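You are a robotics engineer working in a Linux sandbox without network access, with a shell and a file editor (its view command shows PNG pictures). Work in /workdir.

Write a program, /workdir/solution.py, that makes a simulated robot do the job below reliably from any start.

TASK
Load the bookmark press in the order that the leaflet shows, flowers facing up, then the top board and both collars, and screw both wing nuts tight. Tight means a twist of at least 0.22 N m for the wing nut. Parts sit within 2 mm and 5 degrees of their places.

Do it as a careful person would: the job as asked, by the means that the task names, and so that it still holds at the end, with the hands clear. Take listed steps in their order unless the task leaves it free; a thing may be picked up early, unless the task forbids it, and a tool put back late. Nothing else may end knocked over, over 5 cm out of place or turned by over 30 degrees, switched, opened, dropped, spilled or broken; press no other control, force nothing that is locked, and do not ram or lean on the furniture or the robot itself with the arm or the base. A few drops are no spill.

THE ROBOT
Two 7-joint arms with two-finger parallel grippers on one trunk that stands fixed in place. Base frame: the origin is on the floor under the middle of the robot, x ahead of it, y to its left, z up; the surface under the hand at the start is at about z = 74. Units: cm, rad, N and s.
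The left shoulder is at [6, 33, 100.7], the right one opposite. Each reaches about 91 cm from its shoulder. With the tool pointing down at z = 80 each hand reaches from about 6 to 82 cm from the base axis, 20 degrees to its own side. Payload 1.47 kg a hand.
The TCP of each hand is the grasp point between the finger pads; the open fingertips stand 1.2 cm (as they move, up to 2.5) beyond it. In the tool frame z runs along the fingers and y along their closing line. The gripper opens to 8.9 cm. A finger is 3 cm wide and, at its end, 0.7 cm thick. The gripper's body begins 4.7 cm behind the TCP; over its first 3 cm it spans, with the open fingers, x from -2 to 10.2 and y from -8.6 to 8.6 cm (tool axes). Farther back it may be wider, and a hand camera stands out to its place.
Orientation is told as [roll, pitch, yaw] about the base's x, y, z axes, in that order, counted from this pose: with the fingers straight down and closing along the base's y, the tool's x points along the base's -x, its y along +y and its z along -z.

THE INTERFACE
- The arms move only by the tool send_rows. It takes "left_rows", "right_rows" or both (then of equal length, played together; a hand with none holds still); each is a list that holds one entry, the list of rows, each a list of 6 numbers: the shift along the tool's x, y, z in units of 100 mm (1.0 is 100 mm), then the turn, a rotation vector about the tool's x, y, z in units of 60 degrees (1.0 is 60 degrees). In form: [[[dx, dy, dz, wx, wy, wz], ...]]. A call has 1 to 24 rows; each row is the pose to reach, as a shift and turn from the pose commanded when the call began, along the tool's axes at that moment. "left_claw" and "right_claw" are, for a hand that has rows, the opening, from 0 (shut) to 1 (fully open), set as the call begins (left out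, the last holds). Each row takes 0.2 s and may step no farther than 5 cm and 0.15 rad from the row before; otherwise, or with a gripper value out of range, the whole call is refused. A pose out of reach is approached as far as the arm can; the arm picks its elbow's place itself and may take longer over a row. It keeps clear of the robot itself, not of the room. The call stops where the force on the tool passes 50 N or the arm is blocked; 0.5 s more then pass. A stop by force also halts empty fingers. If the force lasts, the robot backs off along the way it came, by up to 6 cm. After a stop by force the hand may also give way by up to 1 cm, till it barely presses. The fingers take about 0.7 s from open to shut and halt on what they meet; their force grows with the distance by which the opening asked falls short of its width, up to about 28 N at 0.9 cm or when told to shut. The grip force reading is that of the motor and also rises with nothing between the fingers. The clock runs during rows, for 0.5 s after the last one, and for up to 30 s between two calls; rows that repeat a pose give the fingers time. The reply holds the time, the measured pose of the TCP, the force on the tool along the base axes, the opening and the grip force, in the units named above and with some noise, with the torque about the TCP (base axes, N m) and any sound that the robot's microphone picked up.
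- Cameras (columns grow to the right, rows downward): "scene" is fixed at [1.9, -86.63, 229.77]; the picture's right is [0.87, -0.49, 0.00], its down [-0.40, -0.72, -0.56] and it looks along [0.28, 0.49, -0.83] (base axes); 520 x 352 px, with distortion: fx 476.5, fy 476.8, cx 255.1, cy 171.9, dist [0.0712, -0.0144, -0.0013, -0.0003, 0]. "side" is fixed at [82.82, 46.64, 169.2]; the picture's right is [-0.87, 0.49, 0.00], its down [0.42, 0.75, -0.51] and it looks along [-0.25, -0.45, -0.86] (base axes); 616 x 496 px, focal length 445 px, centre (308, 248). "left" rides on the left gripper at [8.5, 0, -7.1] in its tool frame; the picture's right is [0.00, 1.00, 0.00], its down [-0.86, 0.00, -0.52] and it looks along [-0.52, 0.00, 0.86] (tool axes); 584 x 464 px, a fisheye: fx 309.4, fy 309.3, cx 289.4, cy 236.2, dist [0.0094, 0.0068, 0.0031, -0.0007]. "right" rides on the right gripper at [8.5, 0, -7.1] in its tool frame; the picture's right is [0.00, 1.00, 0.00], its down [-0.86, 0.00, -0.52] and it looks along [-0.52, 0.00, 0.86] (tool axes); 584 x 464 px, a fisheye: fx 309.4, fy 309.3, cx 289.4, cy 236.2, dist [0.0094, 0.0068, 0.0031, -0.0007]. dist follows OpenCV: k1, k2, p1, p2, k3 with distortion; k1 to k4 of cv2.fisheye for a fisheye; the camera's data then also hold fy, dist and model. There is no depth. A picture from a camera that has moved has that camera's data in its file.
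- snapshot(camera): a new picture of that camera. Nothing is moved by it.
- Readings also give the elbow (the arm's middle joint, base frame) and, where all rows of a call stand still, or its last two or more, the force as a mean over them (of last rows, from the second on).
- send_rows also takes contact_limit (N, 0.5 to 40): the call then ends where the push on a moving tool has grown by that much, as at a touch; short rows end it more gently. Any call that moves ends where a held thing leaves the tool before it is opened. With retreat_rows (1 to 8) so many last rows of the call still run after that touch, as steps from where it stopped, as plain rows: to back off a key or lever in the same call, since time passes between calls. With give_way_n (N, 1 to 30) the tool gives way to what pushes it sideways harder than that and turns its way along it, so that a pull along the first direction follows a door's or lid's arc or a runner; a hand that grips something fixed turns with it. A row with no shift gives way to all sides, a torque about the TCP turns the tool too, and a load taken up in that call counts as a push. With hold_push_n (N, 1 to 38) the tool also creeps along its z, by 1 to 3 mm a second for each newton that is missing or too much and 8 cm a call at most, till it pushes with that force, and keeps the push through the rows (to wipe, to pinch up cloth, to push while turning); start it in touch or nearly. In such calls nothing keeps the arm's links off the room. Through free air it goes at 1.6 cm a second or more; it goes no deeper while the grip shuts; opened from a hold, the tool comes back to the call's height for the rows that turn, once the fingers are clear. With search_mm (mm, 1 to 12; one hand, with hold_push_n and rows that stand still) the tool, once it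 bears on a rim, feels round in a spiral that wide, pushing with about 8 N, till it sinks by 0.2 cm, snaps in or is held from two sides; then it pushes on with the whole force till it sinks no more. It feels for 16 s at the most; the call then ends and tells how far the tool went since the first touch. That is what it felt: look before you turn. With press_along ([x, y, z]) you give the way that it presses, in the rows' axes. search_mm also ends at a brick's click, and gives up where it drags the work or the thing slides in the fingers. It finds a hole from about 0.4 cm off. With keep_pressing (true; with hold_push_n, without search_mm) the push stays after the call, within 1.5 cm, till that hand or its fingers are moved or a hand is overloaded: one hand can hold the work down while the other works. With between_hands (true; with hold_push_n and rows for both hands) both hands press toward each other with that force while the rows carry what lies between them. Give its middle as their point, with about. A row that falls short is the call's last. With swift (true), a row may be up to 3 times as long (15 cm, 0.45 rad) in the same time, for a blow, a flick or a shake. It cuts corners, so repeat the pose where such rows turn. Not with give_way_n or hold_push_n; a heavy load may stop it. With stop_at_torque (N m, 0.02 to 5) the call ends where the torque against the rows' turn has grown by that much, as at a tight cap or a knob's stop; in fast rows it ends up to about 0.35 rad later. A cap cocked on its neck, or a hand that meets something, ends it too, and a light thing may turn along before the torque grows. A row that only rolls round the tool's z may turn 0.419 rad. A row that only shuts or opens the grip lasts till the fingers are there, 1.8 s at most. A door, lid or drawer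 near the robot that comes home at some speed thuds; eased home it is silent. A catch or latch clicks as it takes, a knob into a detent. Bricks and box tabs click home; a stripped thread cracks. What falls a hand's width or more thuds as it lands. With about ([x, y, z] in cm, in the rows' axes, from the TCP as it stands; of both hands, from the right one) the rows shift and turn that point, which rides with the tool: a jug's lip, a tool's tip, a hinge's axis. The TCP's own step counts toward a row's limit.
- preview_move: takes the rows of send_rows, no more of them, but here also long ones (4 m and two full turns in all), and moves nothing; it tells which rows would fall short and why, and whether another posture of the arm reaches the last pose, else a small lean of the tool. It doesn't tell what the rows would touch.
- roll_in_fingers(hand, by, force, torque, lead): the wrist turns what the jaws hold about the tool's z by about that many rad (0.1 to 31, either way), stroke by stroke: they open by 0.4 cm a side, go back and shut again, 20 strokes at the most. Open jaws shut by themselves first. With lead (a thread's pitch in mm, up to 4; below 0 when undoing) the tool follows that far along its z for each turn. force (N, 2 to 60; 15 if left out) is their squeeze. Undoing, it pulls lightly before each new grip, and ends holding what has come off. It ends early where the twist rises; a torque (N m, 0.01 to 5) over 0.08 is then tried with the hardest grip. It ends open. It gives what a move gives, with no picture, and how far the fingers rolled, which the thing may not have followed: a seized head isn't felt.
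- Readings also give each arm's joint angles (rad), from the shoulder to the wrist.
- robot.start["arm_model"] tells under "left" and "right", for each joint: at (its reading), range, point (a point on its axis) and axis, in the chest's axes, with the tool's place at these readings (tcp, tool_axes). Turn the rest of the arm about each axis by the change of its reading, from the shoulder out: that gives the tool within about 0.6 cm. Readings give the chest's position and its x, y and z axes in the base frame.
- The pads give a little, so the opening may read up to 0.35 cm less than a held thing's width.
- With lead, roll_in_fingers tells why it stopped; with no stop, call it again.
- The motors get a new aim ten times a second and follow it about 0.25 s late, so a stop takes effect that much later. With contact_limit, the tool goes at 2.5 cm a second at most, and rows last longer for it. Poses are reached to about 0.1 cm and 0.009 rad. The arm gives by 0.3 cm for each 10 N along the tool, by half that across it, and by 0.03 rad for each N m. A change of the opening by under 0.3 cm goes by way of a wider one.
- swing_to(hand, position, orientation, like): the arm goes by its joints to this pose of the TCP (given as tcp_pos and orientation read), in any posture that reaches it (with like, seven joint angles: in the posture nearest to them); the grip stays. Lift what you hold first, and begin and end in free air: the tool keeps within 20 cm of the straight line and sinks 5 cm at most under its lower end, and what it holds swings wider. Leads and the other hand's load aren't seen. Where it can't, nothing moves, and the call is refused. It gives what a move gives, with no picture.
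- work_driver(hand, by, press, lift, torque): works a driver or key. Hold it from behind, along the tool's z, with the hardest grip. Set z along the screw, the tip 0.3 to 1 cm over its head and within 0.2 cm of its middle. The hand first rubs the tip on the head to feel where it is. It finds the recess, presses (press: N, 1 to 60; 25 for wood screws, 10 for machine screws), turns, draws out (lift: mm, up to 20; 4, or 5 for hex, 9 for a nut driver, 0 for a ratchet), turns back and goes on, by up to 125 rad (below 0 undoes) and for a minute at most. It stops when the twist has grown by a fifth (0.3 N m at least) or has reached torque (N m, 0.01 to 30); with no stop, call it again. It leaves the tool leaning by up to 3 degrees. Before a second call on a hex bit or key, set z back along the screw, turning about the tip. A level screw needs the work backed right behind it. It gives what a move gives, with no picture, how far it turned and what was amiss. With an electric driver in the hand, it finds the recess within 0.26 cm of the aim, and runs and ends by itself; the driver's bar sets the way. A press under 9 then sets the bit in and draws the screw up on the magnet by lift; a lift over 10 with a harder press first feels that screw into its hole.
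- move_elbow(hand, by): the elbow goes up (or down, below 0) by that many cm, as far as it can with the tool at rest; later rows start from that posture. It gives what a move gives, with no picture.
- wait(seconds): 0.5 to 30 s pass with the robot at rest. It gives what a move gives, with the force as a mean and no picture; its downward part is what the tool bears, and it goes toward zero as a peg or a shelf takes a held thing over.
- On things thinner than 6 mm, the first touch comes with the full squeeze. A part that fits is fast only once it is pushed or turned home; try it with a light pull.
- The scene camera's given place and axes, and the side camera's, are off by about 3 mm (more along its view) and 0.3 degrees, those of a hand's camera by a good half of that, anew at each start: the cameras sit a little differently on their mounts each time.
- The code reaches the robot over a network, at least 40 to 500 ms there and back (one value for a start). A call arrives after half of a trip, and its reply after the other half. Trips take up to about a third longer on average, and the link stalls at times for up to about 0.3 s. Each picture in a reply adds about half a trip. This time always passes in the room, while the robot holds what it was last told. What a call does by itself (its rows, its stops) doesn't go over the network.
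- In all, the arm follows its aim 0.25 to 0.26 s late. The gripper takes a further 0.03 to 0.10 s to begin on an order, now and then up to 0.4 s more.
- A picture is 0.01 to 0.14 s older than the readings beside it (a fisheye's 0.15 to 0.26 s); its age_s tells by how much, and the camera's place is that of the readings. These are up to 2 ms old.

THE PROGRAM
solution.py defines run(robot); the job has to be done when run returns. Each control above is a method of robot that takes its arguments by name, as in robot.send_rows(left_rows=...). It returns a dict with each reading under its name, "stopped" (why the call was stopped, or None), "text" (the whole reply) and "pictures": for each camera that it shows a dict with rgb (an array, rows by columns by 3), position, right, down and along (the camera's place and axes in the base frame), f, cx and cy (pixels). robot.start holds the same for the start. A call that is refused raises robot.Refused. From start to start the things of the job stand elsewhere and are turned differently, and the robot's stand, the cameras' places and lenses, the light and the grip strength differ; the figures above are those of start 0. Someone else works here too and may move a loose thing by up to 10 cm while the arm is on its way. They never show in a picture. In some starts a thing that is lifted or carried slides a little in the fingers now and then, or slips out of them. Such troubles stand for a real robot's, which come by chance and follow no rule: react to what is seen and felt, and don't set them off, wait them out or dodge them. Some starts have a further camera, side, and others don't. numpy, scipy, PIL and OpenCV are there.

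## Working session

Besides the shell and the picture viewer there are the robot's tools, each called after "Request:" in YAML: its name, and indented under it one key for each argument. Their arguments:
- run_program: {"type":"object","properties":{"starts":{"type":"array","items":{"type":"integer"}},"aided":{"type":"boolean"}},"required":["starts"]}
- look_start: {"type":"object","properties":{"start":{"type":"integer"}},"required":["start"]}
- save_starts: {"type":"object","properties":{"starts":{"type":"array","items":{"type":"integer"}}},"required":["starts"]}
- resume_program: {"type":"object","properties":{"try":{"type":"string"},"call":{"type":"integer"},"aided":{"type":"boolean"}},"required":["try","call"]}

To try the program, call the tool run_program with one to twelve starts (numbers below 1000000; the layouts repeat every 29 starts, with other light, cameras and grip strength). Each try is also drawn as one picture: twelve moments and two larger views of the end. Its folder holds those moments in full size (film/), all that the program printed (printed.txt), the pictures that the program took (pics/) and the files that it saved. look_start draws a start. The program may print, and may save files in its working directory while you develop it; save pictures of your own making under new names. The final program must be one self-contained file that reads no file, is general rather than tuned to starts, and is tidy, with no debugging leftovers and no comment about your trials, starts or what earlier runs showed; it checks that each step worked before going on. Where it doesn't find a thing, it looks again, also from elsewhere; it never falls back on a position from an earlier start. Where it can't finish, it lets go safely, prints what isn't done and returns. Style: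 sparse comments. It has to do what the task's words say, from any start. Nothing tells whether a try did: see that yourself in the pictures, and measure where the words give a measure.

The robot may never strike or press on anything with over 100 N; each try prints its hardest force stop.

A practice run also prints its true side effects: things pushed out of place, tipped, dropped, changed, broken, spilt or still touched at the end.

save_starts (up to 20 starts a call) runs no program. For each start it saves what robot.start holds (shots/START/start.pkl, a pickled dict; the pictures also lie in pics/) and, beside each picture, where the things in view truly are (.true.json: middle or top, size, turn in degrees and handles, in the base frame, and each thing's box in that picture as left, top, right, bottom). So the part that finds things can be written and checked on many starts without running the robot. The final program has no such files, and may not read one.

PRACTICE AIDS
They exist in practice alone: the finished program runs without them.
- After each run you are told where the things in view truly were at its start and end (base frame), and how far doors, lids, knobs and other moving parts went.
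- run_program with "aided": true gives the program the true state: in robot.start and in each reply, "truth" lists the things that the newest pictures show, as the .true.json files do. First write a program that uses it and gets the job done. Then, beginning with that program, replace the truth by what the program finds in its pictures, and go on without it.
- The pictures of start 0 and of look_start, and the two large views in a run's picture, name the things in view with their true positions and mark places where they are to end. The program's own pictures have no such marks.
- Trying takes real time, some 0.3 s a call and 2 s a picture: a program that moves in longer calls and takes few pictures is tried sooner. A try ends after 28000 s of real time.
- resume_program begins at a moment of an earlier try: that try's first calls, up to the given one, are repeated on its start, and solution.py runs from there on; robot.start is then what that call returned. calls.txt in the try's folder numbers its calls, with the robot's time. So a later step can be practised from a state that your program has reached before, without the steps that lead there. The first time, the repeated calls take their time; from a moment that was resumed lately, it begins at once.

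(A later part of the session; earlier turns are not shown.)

View /workdir/view/a.png

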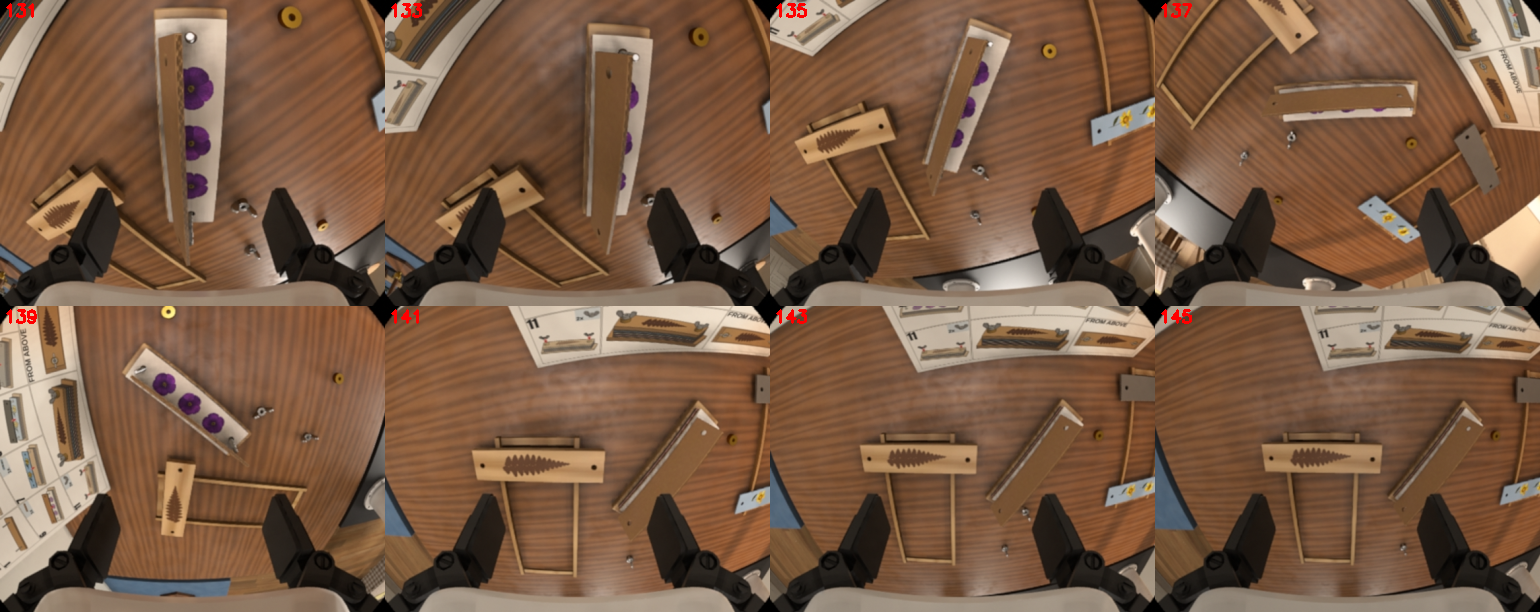

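View /workdir/view/b.png

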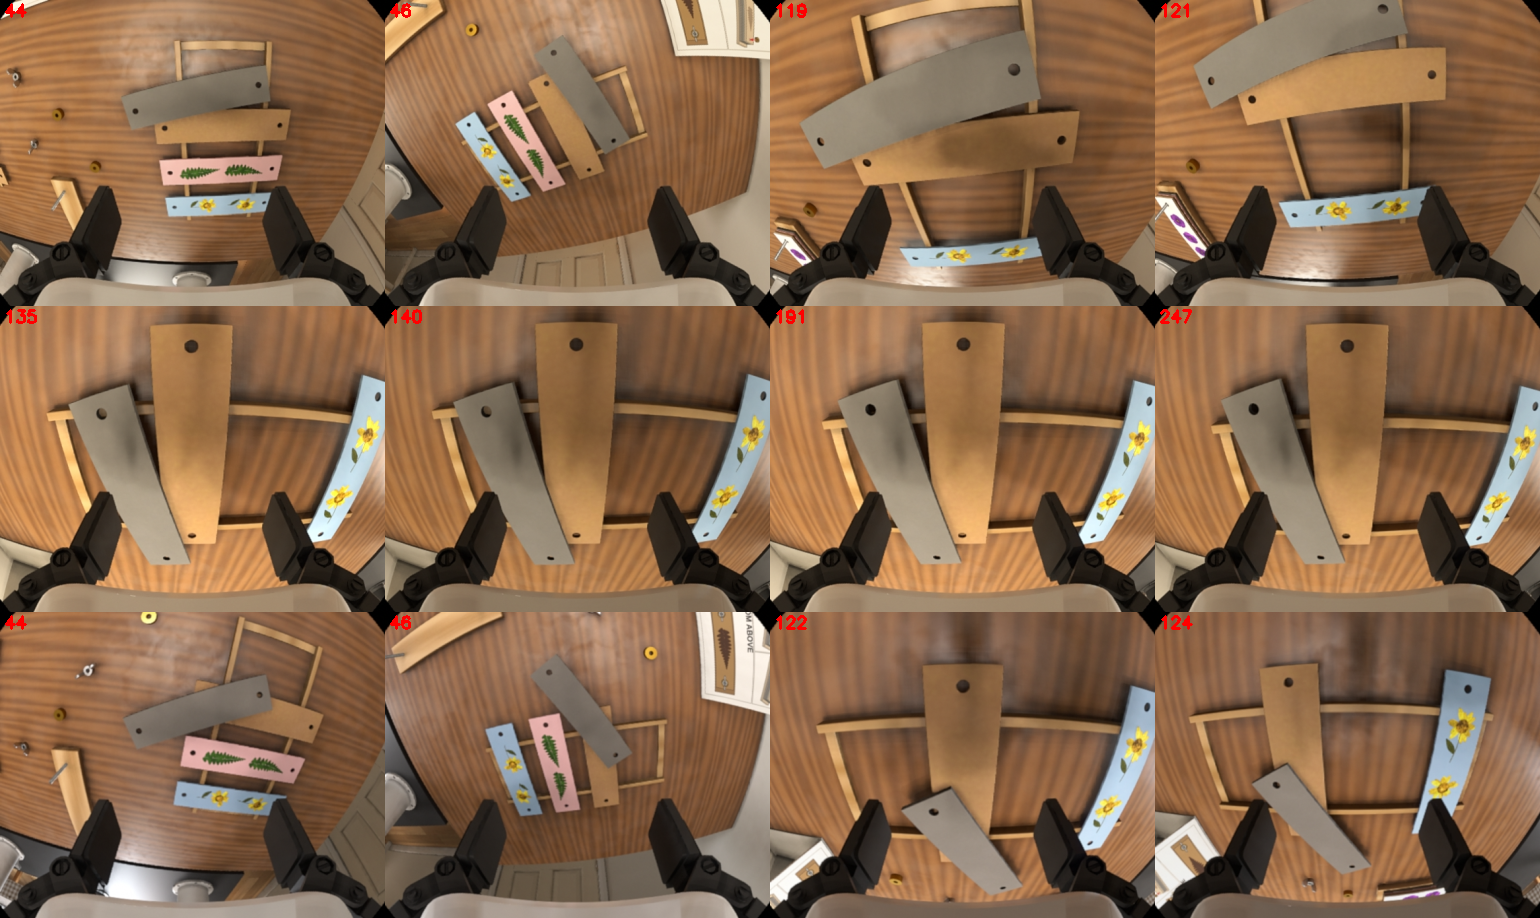

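```bash
cd /workdir && wc -l src/*.py && cat src/d_job.py
```

```text
   165 src/a_head.py
   589 src/b_see.py
   285 src/c_arm.py
   947 src/d_job.py
  1986 total
# ---------------------------------------------------------------- the job


class Job:
    def __init__(self, robot):
        self.robot = robot
        self.arms = [Arm(robot, side) for side in ("left", "right")]
        self.active = self.arms[0]
        self.loose, self.rests, self.leaflet, self.base = [], [], None, None
        self.layers, self.nudged = [], []
        self.on_stud = {-1: [], 1: []}
        self.steps = list(ORDER + ("collar", "collar", "nut", "nut"))

    # ---- the table and what is on it

    @property
    def load(self):
        return sum(SIZE[kind][2] for kind in self.layers)

    @property
    def top(self):
        return TABLE + SIZE["base"][2] + self.load

    def lid(self):
        """The uppermost flat part of the press."""
        kind = (["base"] + self.layers)[-1]
        return Thing(kind, self.base.pose.raised_to(self.top - SIZE[kind][2]))

    def tip(self, end):
        return self.base.pose.at([end * STUD_X, 0, STUD_TOP])

    def cloud(self, without=None, press=True, small=True):
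        """Points on everything that a hand could run into."""
        parts = [t.body() for t in self.loose if t is not without and (small or not t.small)] + [np.zeros((0, 3))]
        parts += map(bars, self.rests)
        if self.leaflet:
            face = grid(np.linspace(0, 1, 30), np.linspace(-21, 21, 43))
            parts.append(self.leaflet.at(np.c_[13.4 * face[:, 0], face[:, 1], 26.5 * face[:, 0]]))
            parts.append(self.leaflet.at(grid(np.linspace(0, 19.3, 30), [-21, 21], [0.4])))
        if self.base and press:
            if without is not self.base:
                face = self.lid().body()[::2] * [1, 1, 0]
                parts += [self.base.body()] + [face + z * UP for z in np.linspace(TABLE, self.top - 0.15, 7)]
            for end, fitted in self.on_stud.items():
                radius, top = ((0.3, STUD_TOP), (1.0, STUD_TOP), (1.9, STUD_TOP + 2.1))[len(fitted)]
                parts += [self.base.pose.at(arc(end * STUD_X, z, radius, 12)[0]) for z in np.arange(top, 2, -0.7)]
        return np.concatenate(parts)

    def on_press(self, plate):
        return norm(self.base.pose.local(plate.pose.p)[:2]) < 1.0 and plate.pose.p[2] < self.top + 0.5

    def crowds_press(self, thing):
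        return self.base.covers(thing.body(), 2.0).any()

    def spot_loose(self, view):
        """The collars and nuts that stand on the table or on the top board, and not on a stud."""
        found = [part for part in spot_small(view) if self.in_plain_sight(view, part.pose.p)]
        for part in spot_small(view, self.top) if "board" in self.layers else ():
            if self.lid().covers(part.pose.p) and all(norm((part.pose.p - self.tip(end))[:2]) > (1, 1.5, 3)[len(fitted)]
                                                      for end, fitted in self.on_stud.items()):
                found.append(part)
        return found

    def spot_nuts(self, *views):
        """As spot_loose, but from several pictures, which also show the nuts that have toppled."""
        spots = [([view for view in views if self.in_plain_sight(view, p)], p) for p in steel_spots(views)]
        nuts = [nut for nut in itertools.starmap(match_nut, spots)
                if nut.score > 0.65 and all(norm((bars(rest) - nut.pose.p)[:, :2]).min() > 0.5 for rest in self.rests)]
        others = distinct([part for view in views for part in self.spot_loose(view)])
        return nuts + [part for part in others if all(norm(part.pose.p - nut.pose.p) > 2.6 for nut in nuts)]

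    def merge(self, sightings):
        """One part for each place at which some were seen, of the kind that most sightings give."""
        things = []
        for best in distinct(sightings):
            group = [s for s in sightings if same_place(s, best)]
            kind = max({s.kind for s in group}, key=lambda k: sum(s.score for s in group if s.kind == k))
            thing = max((s for s in group if s.kind == kind), key=lambda s: s.score)
            things.append(Thing(kind, thing.pose, sum(s.score for s in group if s.kind == kind)))
        return things

    def notice(self, found):
        """Takes sightings into the list of loose parts."""
        for thing in found:
            twins = [t for t in self.loose
                     if same_place(t, thing) and (t.kind == thing.kind or t.small or coincide(t, thing))]
            mistaken = any(t.kind != thing.kind and t.score > thing.score for t in twins)
            if not mistaken and (thing.small or not self.on_press(thing)):
                self.loose = [t for t in self.loose if t not in twins] + [thing]

    def forget(self, thing):
        self.loose = [t for t in self.loose if t is not thing]

    def parts(self, kind):
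        return sorted((t for t in self.loose if t.kind.endswith(kind)), key=lambda t: -t.score)

    def behind_press(self, view, p):
        rises = np.linspace(1, self.top - TABLE + 2.5 * ("board" in self.layers), 6)[:, None]
        return self.base.covers(p + rises * (view.camera.p - p) / (view.camera.p[2] - TABLE), 0.2).any()

    def in_plain_sight(self, view, p):
        """Whether that place is on the bare table, and not behind the press."""
        if self.leaflet and (abs(self.leaflet.local(p)[:2] - [20, 0]) < [20, 21.5]).all():
            return False
        return not (self.behind_press(view, p) or any(t.covers(p, 0.5) for t in self.loose if not t.small))

    def lookouts(self, arm):
        return [pointing_down([x, y * arm.sign, 104], 0, lean)
                for x, y, lean in ((47, 36, 0.1), (66, 36, 0.45), (64, 9, 0.45), (47, 9, 0.1))]

    def survey(self):
        """Finds everything, and calibrates both hand cameras on the plates."""
        views, close, plates, bases = [], [], [], []
        for arm in self.arms:
            arm.swing_home()
        for arm in self.arms:
            for pose in self.lookouts(arm):
                self.travel(arm, pose)
                views.append(arm.look())
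                plates += spot_plates(views[-1])
                bases += spot_press(views[-1])
            middle = min([t.pose.p for t in plates] or [pose.p], key=lambda p: norm(p[:2] - [52, 28 * arm.sign]))
            for twist, z in ((-2.1, 92), (0, 88), (2.1, 92)):
                self.travel(arm, pointing_down([*middle[:2], z], arm.bearing(middle) + twist))
                close.append(arm.look())
                plates += spot_plates(close[-1])
        plates = self.merge(plates)
        bases = [b for b in self.merge(bases) if not any(same_place(b, t) for t in plates)]
        self.base = max(bases, key=lambda t: t.score, default=None)
        views, wide = views + close, views
        on_rails = [Thing(t.kind, level(*t.pose.p[:2], TABLE + RAIL_TOP, t.pose.yaw)) for t in plates
                    if t.kind != "board" and abs(t.pose.p[2] - TABLE - RAIL_TOP) < 0.7 and t.pose.tilt < 0.1]
        calibrate(views, on_rails + [self.base] * bool(self.base))
        self.loose = plates = [lay_flat(views, refine(views, t, LOOSE)) for t in plates]
        self.rests, self.leaflet = spot_rests(wide, plates), spot_leaflet(wide)
        if not self.base:
            self.find_base()
        self.loose += self.merge([part for view in wide for part in self.spot_loose(view)])
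        debug_world(self)  #DBG

    def views_round(self, about):
        """Pictures of a place from three sides."""
        arm = min(self.arms, key=lambda a: norm(about - a.shoulder))
        for turn, height in ((0, 22), (1.2, 26), (-1.2, 26)):
            for lean in np.arange(0, 0.9, 0.15):
                head = arm.bearing(about) + (0 if lean else turn)
                place = np.r_[about[:2], TABLE + height] - 28 * lean * heading(head + turn / 3)
                pose = pointing_down(place, head, lean)
                if arm.reaches(pose.p, pose.R) and clearance(pose, hand_boxes(FULL_OPENING), self.cloud()) > 2:
                    self.travel(arm, pose)
                    yield arm.look()
                    break

    def sweep(self, about=None):
        """Pictures of the table: first from round about a place, then of all of it."""
        if about is not None:
            yield from self.views_round(about)
        for shift in ([0, 0, 0], [-6, 7, -7]):
            for arm in sorted(self.arms, key=lambda a: a is not self.active):
                for pose in self.lookouts(arm):
                    self.travel(arm, pose.moved(vec(*shift) * [1, arm.sign, 1]))
                    yield arm.look()

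    def spot_base(self, view):
        top = (self.lid().kind, self.lid().pose.p[2]) if self.base else ()
        found = [t for t in spot_press(view, *top) if not any(same_place(t, other) for other in self.loose)]
        if found:
            self.adopt_base(found[0].pose)
        return bool(found)

    def find_base(self):
        for view in self.sweep(self.base and self.base.pose.p):
            if self.spot_base(view):
                return
        raise Trouble("the press base is nowhere to be seen")

    def adopt_base(self, pose):
        if self.base and pose.R[:, 0] @ self.base.pose.R[:, 0] < 0:
            pose = pose * level(0, 0, 0, np.pi)
        self.base = Thing("base", level(*pose.p[:2], TABLE, pose.yaw))

    def find_fallen(self, kind, about):
        """Plates of that kind near the place, and then those that stand steeply against a side of the press."""
        views = list(self.views_round(about))
        yield from spot_fallen(views, kind, about, guess_fallen(views, kind, about))
        sides = [self.base.pose * level(0, 0, 0, yaw) * Pose([0, -2.9, 0]) for yaw in (0, np.pi)]
        for side in sorted(sides, key=lambda side: side.local(about)[1]) if self.base.covers(about, 6) else ():
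            side = side * Pose([side.local(about)[0], 0, 0])
            guesses = [side * Pose([x, -3.5 / np.tan(tilt), 0], rot(tilt, 0, 0)) * Pose([0, 2.6, 0])
                       for x, tilt in grid(np.arange(-8, 9), [1.0, 1.3, 1.55])]
            views = list(self.views_round(side.at([0, -15, 0])))
            yield from (plate for plate in spot_fallen(views, kind, about, guesses) if plate.score > 0.88)

    def search(self, kind, about=None):
        """Looks about until one more part of that kind is known."""
        count, small = len(self.parts(kind)), kind in ("collar", "nut")
        if about is not None and not small:
            new = (plate for plate in self.find_fallen(kind, about)
                   if not (self.on_press(plate) or any(coincide(plate, other) for other in self.loose)))
            self.loose += itertools.islice(new, 1)
        spot, at_once = {"nut": (self.spot_nuts, 3), "collar": (self.spot_loose, 1)}.get(kind, (spot_plates, 1))
        sweep = self.sweep(about if small else None)
        while len(self.parts(kind)) <= count and (views := list(itertools.islice(sweep, at_once))):
            self.notice(spot(*views))
        debug("searched", kind, [(t.kind, t.pose.p, round(float(t.pose.tilt), 2), round(float(t.score), 2)) for t in self.parts(kind)])  #DBG
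        if not self.parts(kind):
            raise Trouble(f"no {kind} is to be seen")

    # ---- getting about

    def route(self, arm, target):
        """The corners of a way up, across and down, no higher than it takes to pass over everything."""
        start, cloud = arm.aim, self.cloud()
        boxes = hand_boxes(arm.opening if arm.held else FULL_OPENING, arm.held)
        best = (-1, None)
        for back, z in itertools.product((0, 10), min(start.p[2], target.p[2]) + np.arange(0, 20, 1.5)):
            ends = [pose.raised_to(max(z, pose.p[2])) for pose in (start, target)]
            if back:
                ends[1:1] = [end.moved(-back * heading(arm.bearing(end.p))) for end in ends]
            way = [pose for a, b in zip(ends, ends[1:]) for pose in [a] + arm.steps(a, b, 1.5)]
            gap = min(clearance(pose, boxes, cloud) for pose in way)
            gap = min(gap, min(pose.at(finger_corners(arm.opening))[:, 2].min() for pose in way) - TABLE)
            best = max(best, (gap, ends), key=lambda b: b[0])
            if gap > 1.1:
                break
        corners = [start]
        for corner in best[1]:
            if min(norm(corner.p - other.p) + turn_between(corner, other) for other in (corners[-1], target)) > 0.01:
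                corners.append(corner)
        return corners[1:] + [target]

    def travel(self, arm, target):
        """Sends the other arm home and brings this one to the target, an empty hand open. False if it falls short."""
        if self.active is not arm:
            self.travel(self.active, self.active.home)
        self.active = arm
        for again in (False, True):
            if again:
                arm.rise(3)
            if again or arm.elbow_sag > 0.7:
                arm.raise_elbow()
            if not arm.go(*self.route(arm, target), opening=None if arm.held else FULL_OPENING):
                return True
        return False

    def arrive(self, arm, target):
        if not self.travel(arm, target):
            arm.dead_ends.append(target)
            raise Unreached

    # ---- choosing a grip

    def takes(self, thing, plain, without=None):
        """The (arm, grip) pairs that get hold of the part where it lies, the best first."""
        ways, places, turns = grips(thing.kind)
        p, R = thing.pose.at(places), thing.pose.R @ turns
        allowed, options = np.array([way.plain or not plain for way in ways]), []
        for arm in self.arms:
            usable = allowed & arm.reaches(p, R) & arm.reaches(p + 5 * UP, R)
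            effort = 0.12 * abs(arm.twist(p, R)) + 0.015 * norm(p - arm.shoulder) + 0.3 * (arm is not self.active)
            options += [(ways[i].cost + effort[i], arm, ways[i]) for i in np.flatnonzero(usable)]
        cloud = self.cloud(without or thing)
        for _, arm, grip in sorted(options, key=lambda option: option[0]):
            if thing.pose.at(grip.feet)[:, 2].min() > TABLE:
                hand = hand_boxes(grip.opening) + hand_boxes(grip.width)
                if arm.can_be_at(thing.pose * grip.pose, 5, hand, cloud, 0.2):
                    yield arm, grip

    def seats(self, kind):
        """The poses that the part may end in."""
        base, top = self.base.pose, self.top - TABLE
        if kind not in ("collar", "nut"):
            return [base * level(0, 0, top, yaw) for yaw in (0, np.pi)]
        return [base * level(end * STUD_X, 0, top + (kind == "nut"), yaw) for end, fitted in self.on_stud.items()
                if len(fitted) == (kind == "nut") for yaw in np.arange(12) * np.pi / 6]

    def seat_for(self, arm, kind, held):
        """The seat that this arm gets to best with the part as it is held, or None."""
        cloud, boxes = self.cloud(press=False), hand_boxes(FULL_OPENING)
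        tools = [seat * held.inv() for seat in self.seats(kind)]
        for tool in sorted(tools, key=lambda t: abs(arm.twist(t.p, t.R)) + 0.05 * norm(t.p - arm.shoulder)):
< truncated lines 288-644 >
... bare else edge_share)(view, lid) < 0.58 or not looks_like(view, lid):
            debug_draw(view, lid, "lid")  #DBG
            return False
        before = self.base.pose  #DBG
        ends = [[-STUD_X, 0, 0], [STUD_X, 0, 0]]
        if norm(lid.pose.at(ends) - self.lid().pose.at(ends)).max() > 0.25:
            self.adopt_base(lid.pose)
        near = np.sign(self.base.pose.local(view.camera.p)[0])
        if norm((view.camera.p - self.tip(near))[:2]) < 4:
            self.sight_tip(view, near)
        if bare:
            studs = fit_studs(view, self.base.pose)
            debug("studs", before.local(studs.pose.at(ends)) - ends, support(view, studs))  #DBG
            self.adopt_base(studs.pose)
        return True

    def overlook(self, arm, aside=0.0):
        """A picture along the press, with the camera over one of its studs or that far to the side."""
        options = []
        for back, side, turn in grid([0, 4, 8], [-aside, aside], [0, np.pi]):
            p = self.base.pose.at([0.3 * aside * np.cos(turn), side, STUD_TOP + 4.5 + 0.5 * aside])
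            pose = pointing_down(p - back * heading(arm.bearing(p)), self.base.pose.yaw + turn)
            effort = 3 * back + norm(pose.p - arm.aim.p) + 20 * turn_between(pose, arm.aim)
            options.append((effort + 200 * (not arm.reaches(pose.p, pose.R)), pose))
        self.travel(arm, min(options, key=lambda option: option[0])[1])
        view = arm.look()
        if arm.held:
            view.hide(Thing(arm.held.kind, view.tool * arm.held.pose).body(9, 0.2))
        return view

    def locate_press(self, arm):
        """Looks at the press, past any part in the hand, and searches for it if it has been moved."""
        view = self.overlook(arm, 12.0 if arm.held and not arm.held.small else 0.0)
        if not (self.sight_press(view) or self.spot_base(view)):
            if arm.held:
                self.restage(arm)
            self.find_base()
            self.sight_press(self.overlook(self.active))

    # ---- plates

    def stack(self, arm):
        """Slips the held plate over the studs and lets it go on the stack. False if it needs a new grip."""
        kind, located = arm.held.kind, False
        for attempt in range(8):
            seat = arm.held and self.seat_for(arm, kind, arm.held.pose)
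            if not seat:
                break
            on_base, before = self.base.pose.inv() * seat, arm.held.pose
            self.arrive(arm, seat.raised_to(TIP_Z + 0.9) * before.inv())
            view = arm.look()
            if not self.in_hand(arm, view):
                break
            if norm(arm.held.pose.p - before.p) > 0.25 or turn_between(arm.held.pose, before) > 0.03:
                continue
            aligned = self.sight_tip(view, np.sign(self.base.pose.local(view.camera.p)[0])) or located
            if aligned and self.thread_on(arm, self.base.pose * on_base):
                arm.let_go(6.8)
                if not self.landed(arm, kind):
                    raise Lost(seat.p)
                return True
            if attempt % 2 or not aligned:
                self.locate_press(arm)
                located = True
        return False

    def thread_on(self, arm, seat):
        """Lowers the plate down the studs. False, with the plate clear of them, if it catches."""
        before = arm.held.pose
        over, entered = (seat.raised_to(TIP_Z + gap) * before.inv() for gap in (0.5, -1.5))
        if norm((over.p - arm.aim.p)[:2]) + 9 * turn_between(over, arm.aim) > 0.3:
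            arm.go(over.moved(0.3 * UP), stride=1)
        caught = arm.feel_to(over, entered, limit=2.5)
        self.in_hand(arm, arm.look())
        change = before.inv() * arm.held.pose
        if caught or norm(rotvec(change.R)) > 0.04 or abs(change.p[2]) > 0.5:
            debug("caught", (arm.pose * arm.held.pose).p[2] - TIP_Z, change.p, rotvec(change.R))  #DBG
            arm.go(over.moved(1.5 * UP), stride=1)
            return False
        lowest = min(arm.pose.at(finger_corners(arm.opening))[:, 2].min() - 0.1, (arm.pose * arm.held.pose).p[2])
        arm.feel_to(arm.aim.moved((seat.p[2] - lowest) * UP))
        return True

    def landed(self, arm, kind):
        """Whether such a plate is now seen on top of the stack."""
        self.layers.append(kind)
        for aside in (0, 4):
            view = self.overlook(arm, aside)
            if self.sight_press(view) and plate_kind(view, self.lid().pose, SIZE[kind][2]):
                return True
        self.layers.pop()
        return False

    # ---- collars and nuts

    def on_tip(self, arm, end, twist, held):
        """The upright tool's pose when the part that it holds at `held` rests on the stud's tip."""
        R = pointing_down(self.tip(end), arm.bearing(self.tip(end)) + twist).R
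        return Pose(self.tip(end) - R @ held, R)

    def look_at_stud(self, arm, end, turn):
        """A picture from over the stud. A turn of the hand changes the glare on it."""
        self.arrive(arm, self.on_tip(arm, end, turn, vec(8.5 if turn else 7.5, 0, 4.1)))
        return arm.look()

    def touch_stud(self, arm, end, twist, depth):
        """Lowers the held part onto the stud, by `depth` at most. Gives the tool's pose at the tip, or None."""
        for turn in either_way(1.2, 0.6):
            if not arm.held or not self.can_fit(arm, end):
                break
            view = self.look_at_stud(arm, end, turn)
            if not self.in_hand(arm, view):
                break
            if not self.sight_tip(view, end):
                self.locate_press(arm)
                continue
            tool = self.on_tip(arm, end, twist, arm.held.pose.p)
            arm.go(tool.moved(1.3 * UP), tool.moved(0.5 * UP), stride=2)
            if not self.in_hand(arm, arm.look()):
                break
            tool = self.on_tip(arm, end, twist, arm.held.pose.p)
            arm.feel_to(tool.moved(0.3 * UP), tool.moved(-depth * UP), limit=3)
            debug("touch", arm.held.kind, arm.pose.p - tool.p)  #DBG
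            if arm.pose.p[2] > tool.p[2] - 0.12:
                arm.wriggle()
                debug("wriggled", arm.pose.p - tool.p)  #DBG
            return tool
        return None

    def can_fit(self, arm, end):
        tool = self.on_tip(arm, end, 0.0, vec(0, 0, 4))
        return arm.reaches(tool.p, tool.R, 0.3)

    def free_stud(self, arm):
        """The stud that the held part is to go on."""
        seat = self.seat_for(arm, arm.held.kind, arm.held.pose)
        return seat and int(np.sign(self.base.pose.local(seat.p)[0]))

    def stud_is_at(self, end, p):
        """The press slides with a part that is on its stud."""
        self.base.pose = self.base.pose.moved((p - self.tip(end)) * [1, 1, 0])

    def fit_collar(self, arm):
        end, depth = self.free_stud(arm), TIP_Z - self.top
        for _ in range(4):
            tool = end and self.touch_stud(arm, end, 0.0, depth + 0.1)
            if not tool:
                break
            if 0.3 < tool.p[2] - arm.pose.p[2] < depth - 0.2:
                arm.feel_to(arm.aim.raised_to(tool.p[2] - depth - 0.1), limit=3)
            if tool.p[2] - arm.pose.p[2] > depth - 0.6:
                self.stud_is_at(end, arm.pose.at(arm.held.pose.p))
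                arm.let_go(4)
                if not self.collar_landed(arm, end):
                    raise Lost(self.tip(end))
                return True
            arm.go(tool.moved(1.3 * UP), stride=1)
        return False

    def collar_landed(self, arm, end):
        """Whether a collar is now seen round the stud."""
        arm.go(arm.aim.raised_to(TIP_Z + 4.1))
        from_aside = arm.look()
        for turn in either_way(1.2):
            from_above = self.look_at_stud(arm, end, turn)
            if self.sight_tip(from_above, end):
                seat = self.base.pose * Pose([end * STUD_X, 0, self.top - TABLE])
                shows_collar(from_aside, seat)  #DBG
                if shows_collar(from_above, seat) or shows_collar(from_aside, seat):
                    self.on_stud[end].append("collar")
                    return True
            self.locate_press(arm)
        return False

    def fit_nut(self, arm):
        """Starts the held nut on a stud, where it has caught when half a turn draws it down, and screws it tight."""
        end = self.free_stud(arm)
        for _ in range(4):
            tool = end and self.touch_stud(arm, end, np.pi / 2, 0.5)
            if not tool:
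                break
            arm.roll(np.pi, 0.14, hold_push_n=3, stop_at_torque=0.15)
            debug("nut sunk", arm.pose.p - tool.p)  #DBG
            if 0.13 < tool.p[2] - arm.pose.p[2] < 0.6:
                nut = Thing("nut", (arm.pose * arm.held.pose).raised_to(TIP_Z - LEAD_IN - PITCH / 2))
                arm.held = None
                self.on_stud[end].append("nut")
                self.screw_down(arm, end, nut)
                self.tighten(arm, end, nut)
                return True
            arm.roll(-np.pi, 0.14)
            arm.go(tool.moved(1.3 * UP), stride=1)
        return False

    def take_wings(self, arm, end, nut):
        """Lets go of the nut, turns back if the wrist needs room, and shuts the fingers on the wings."""
        for again in (False, True, True):
            arm.ease_off()
            arm.roll(-np.pi * (arm.twist(arm.aim.p, arm.aim.R) < -0.7), 0.41, pause=3, opening=7.0)
            view = arm.look()
            seen = nut_near(view, nut.pose * level(0, 0, 0, again * wing_yaw(view, nut)))
            debug("nutfit", seen.pose.p, seen.pose.p - nut.pose.p, "dyaw", wrap(seen.pose.yaw - nut.pose.yaw, np.pi), support(view, seen))  #DBG
            if support(view, seen).get(0, 0) > 0.6:
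                # A hand that turns off the nut's middle walks the press along; the trim makes up for that.
                arm.trim = np.clip(arm.trim - 0.2 * (seen.pose.p - nut.pose.p) @ arm.aim.R, -0.2, 0.2)
                debug("trim", arm.trim)  #DBG
                nut.pose = seen.pose
            self.stud_is_at(end, nut.pose.p)
            head = arm.aim.yaw + wrap(nut.pose.yaw - arm.aim.yaw, np.pi)
            arm.go(pointing_down(nut.pose.p + (HUB_TOP + fingertip(0.3) + 0.3) * UP, head) * Pose(arm.trim))
            arm.set_jaws(0)
            if 0.05 < arm.opening < 0.6:
                return
        self.on_stud[end].pop()
        arm.set_jaws(7.0)
        raise Lost(nut.pose.p)

    def turn_nut(self, arm, nut, angle, step, **options):
        """Turns the nut, and counts how far down the thread it has gone."""
        before = arm.pose.yaw
        arm.roll(angle, step, **options)
        turned = wrap(before - arm.pose.yaw - angle / 2) + angle / 2
        nut.pose = level(*nut.pose.p[:2], nut.pose.p[2] - PITCH * turned / (2 * np.pi), arm.pose.yaw)

    def screw_down(self, arm, end, nut):
        """Runs the nut down to its collar by half turns, with a light hand."""
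        for _ in range(20):
            self.take_wings(arm, end, nut)
            gap = nut.pose.p[2] - self.top - SIZE["collar"][2]
            if gap < 0.02:
                return
            room = min(np.pi, arm.twist(arm.aim.p, arm.aim.R) + 2.4, 2 * np.pi * gap / PITCH)
            self.turn_nut(arm, nut, room, 0.14, hold_push_n=1.5, stop_at_torque=0.08)
            debug("STROKE z", nut.pose.p[2], "by hand", arm.pose.p[2] - fingertip(arm.opening) - HUB_TOP, arm.reply["stopped"])  #DBG
        raise Trouble("a wing nut binds on its stud")

    def tighten(self, arm, end, nut):
        """Turns the nut on in small steps. A push down and toward its middle keeps the press from turning along."""
        inward, twists = -4 * end * self.base.pose.R[:, 0], [0.0]
        while len(twists) < 50 and np.mean(twists[-2:]) < TIGHT and sum(t > 0.2 for t in twists) < 10:
            if arm.twist(arm.aim.p, arm.aim.R) < (-2.3 if twists[-1] > 0.1 else -1.2):
                self.take_wings(arm, end, nut)
            for push in (6, 12, 18, 25, 25) if arm.push < 25 else ():
                arm.bear_down(push, inward * push / 25)
            self.turn_nut(arm, nut, 0.12 if twists[-1] > 0.1 or len(twists) < 3 else 0.3, 0.05, hold_push_n=25)
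            moving = arm.reading("wrist_torque")[2]  #DBG
            arm.bear_down(25, inward)
            twists.append(arm.reading("wrist_torque")[2])
            debug("TIGHT", len(twists), twists[-1], moving, "F", self.base.pose.R.T @ arm.reading("ft_force") * [end, 1, 1], "z", nut.pose.p[2], "by hand", arm.pose.p[2] - fingertip(arm.opening) - HUB_TOP, "op", arm.opening)  #DBG
        arm.ease_off()
        arm.set_jaws(7.0)
        arm.rise(4)
        if np.mean(twists[-3:]) < 0.28:
            raise Trouble("a wing nut would not tighten")
        debug("base before", self.base.pose.p, np.degrees(self.base.pose.yaw))  #DBG
        self.locate_press(arm)
        debug("base after", self.base.pose.p, np.degrees(self.base.pose.yaw))  #DBG

    # ---- all of it

    def fell_into_place(self, kind, where):
        ends = [end for end in (-1, 1) if norm((where - self.tip(end))[:2]) < 1 and not self.on_stud[end]]
        if kind == "collar":
            return any(self.collar_landed(self.active, end) for end in ends)
        return kind != "nut" and norm((where - self.base.pose.p)[:2]) < 1 and self.landed(self.active, kind)

    def install(self, kind):
        fit = {"collar": self.fit_collar, "nut": self.fit_nut}.get(kind, self.stack)
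        for _ in range(20):
            try:
                if self.active.held:
                    self.restage(self.active)
                self.draw_press_near()
                if fit(self.fetch(kind)):
                    debug("DONE", kind)  #DBG
                    return
            except Unreached:
                debug("UNREACHED", kind)  #DBG
                continue
            except Lost as lost:
                debug("LOST", kind, lost.args[0])  #DBG
                if self.fell_into_place(kind, lost.args[0]):
                    return
                self.search(kind, lost.args[0])
        raise Trouble(f"the {kind} would not go on")

    def withdraw(self):
        """Puts down what is still held and takes the hand away."""
        arm = next((arm for arm in self.arms if arm.held), self.active)
        with contextlib.suppress(Trouble, Lost, Unreached):
            if arm.held:
                self.restage(arm)
        with contextlib.suppress(Lost):
            if arm.held:
                arm.feel_to(arm.aim.raised_to(TABLE))
        arm.let_go(max(arm.opening + 1.5, 5.0))
        arm.rise(4)
        self.travel(arm, arm.home)


def run(robot):
    job = debug_start(Job(robot))
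    try:
        job.survey()
        while job.steps:
            job.install(job.steps[0])
            job.steps.pop(0)
    except (Trouble, Lost, Unreached, robot.Refused) as trouble:
        print(f"Not done: {', '.join(job.steps)} ({trouble})")
    job.withdraw()
```

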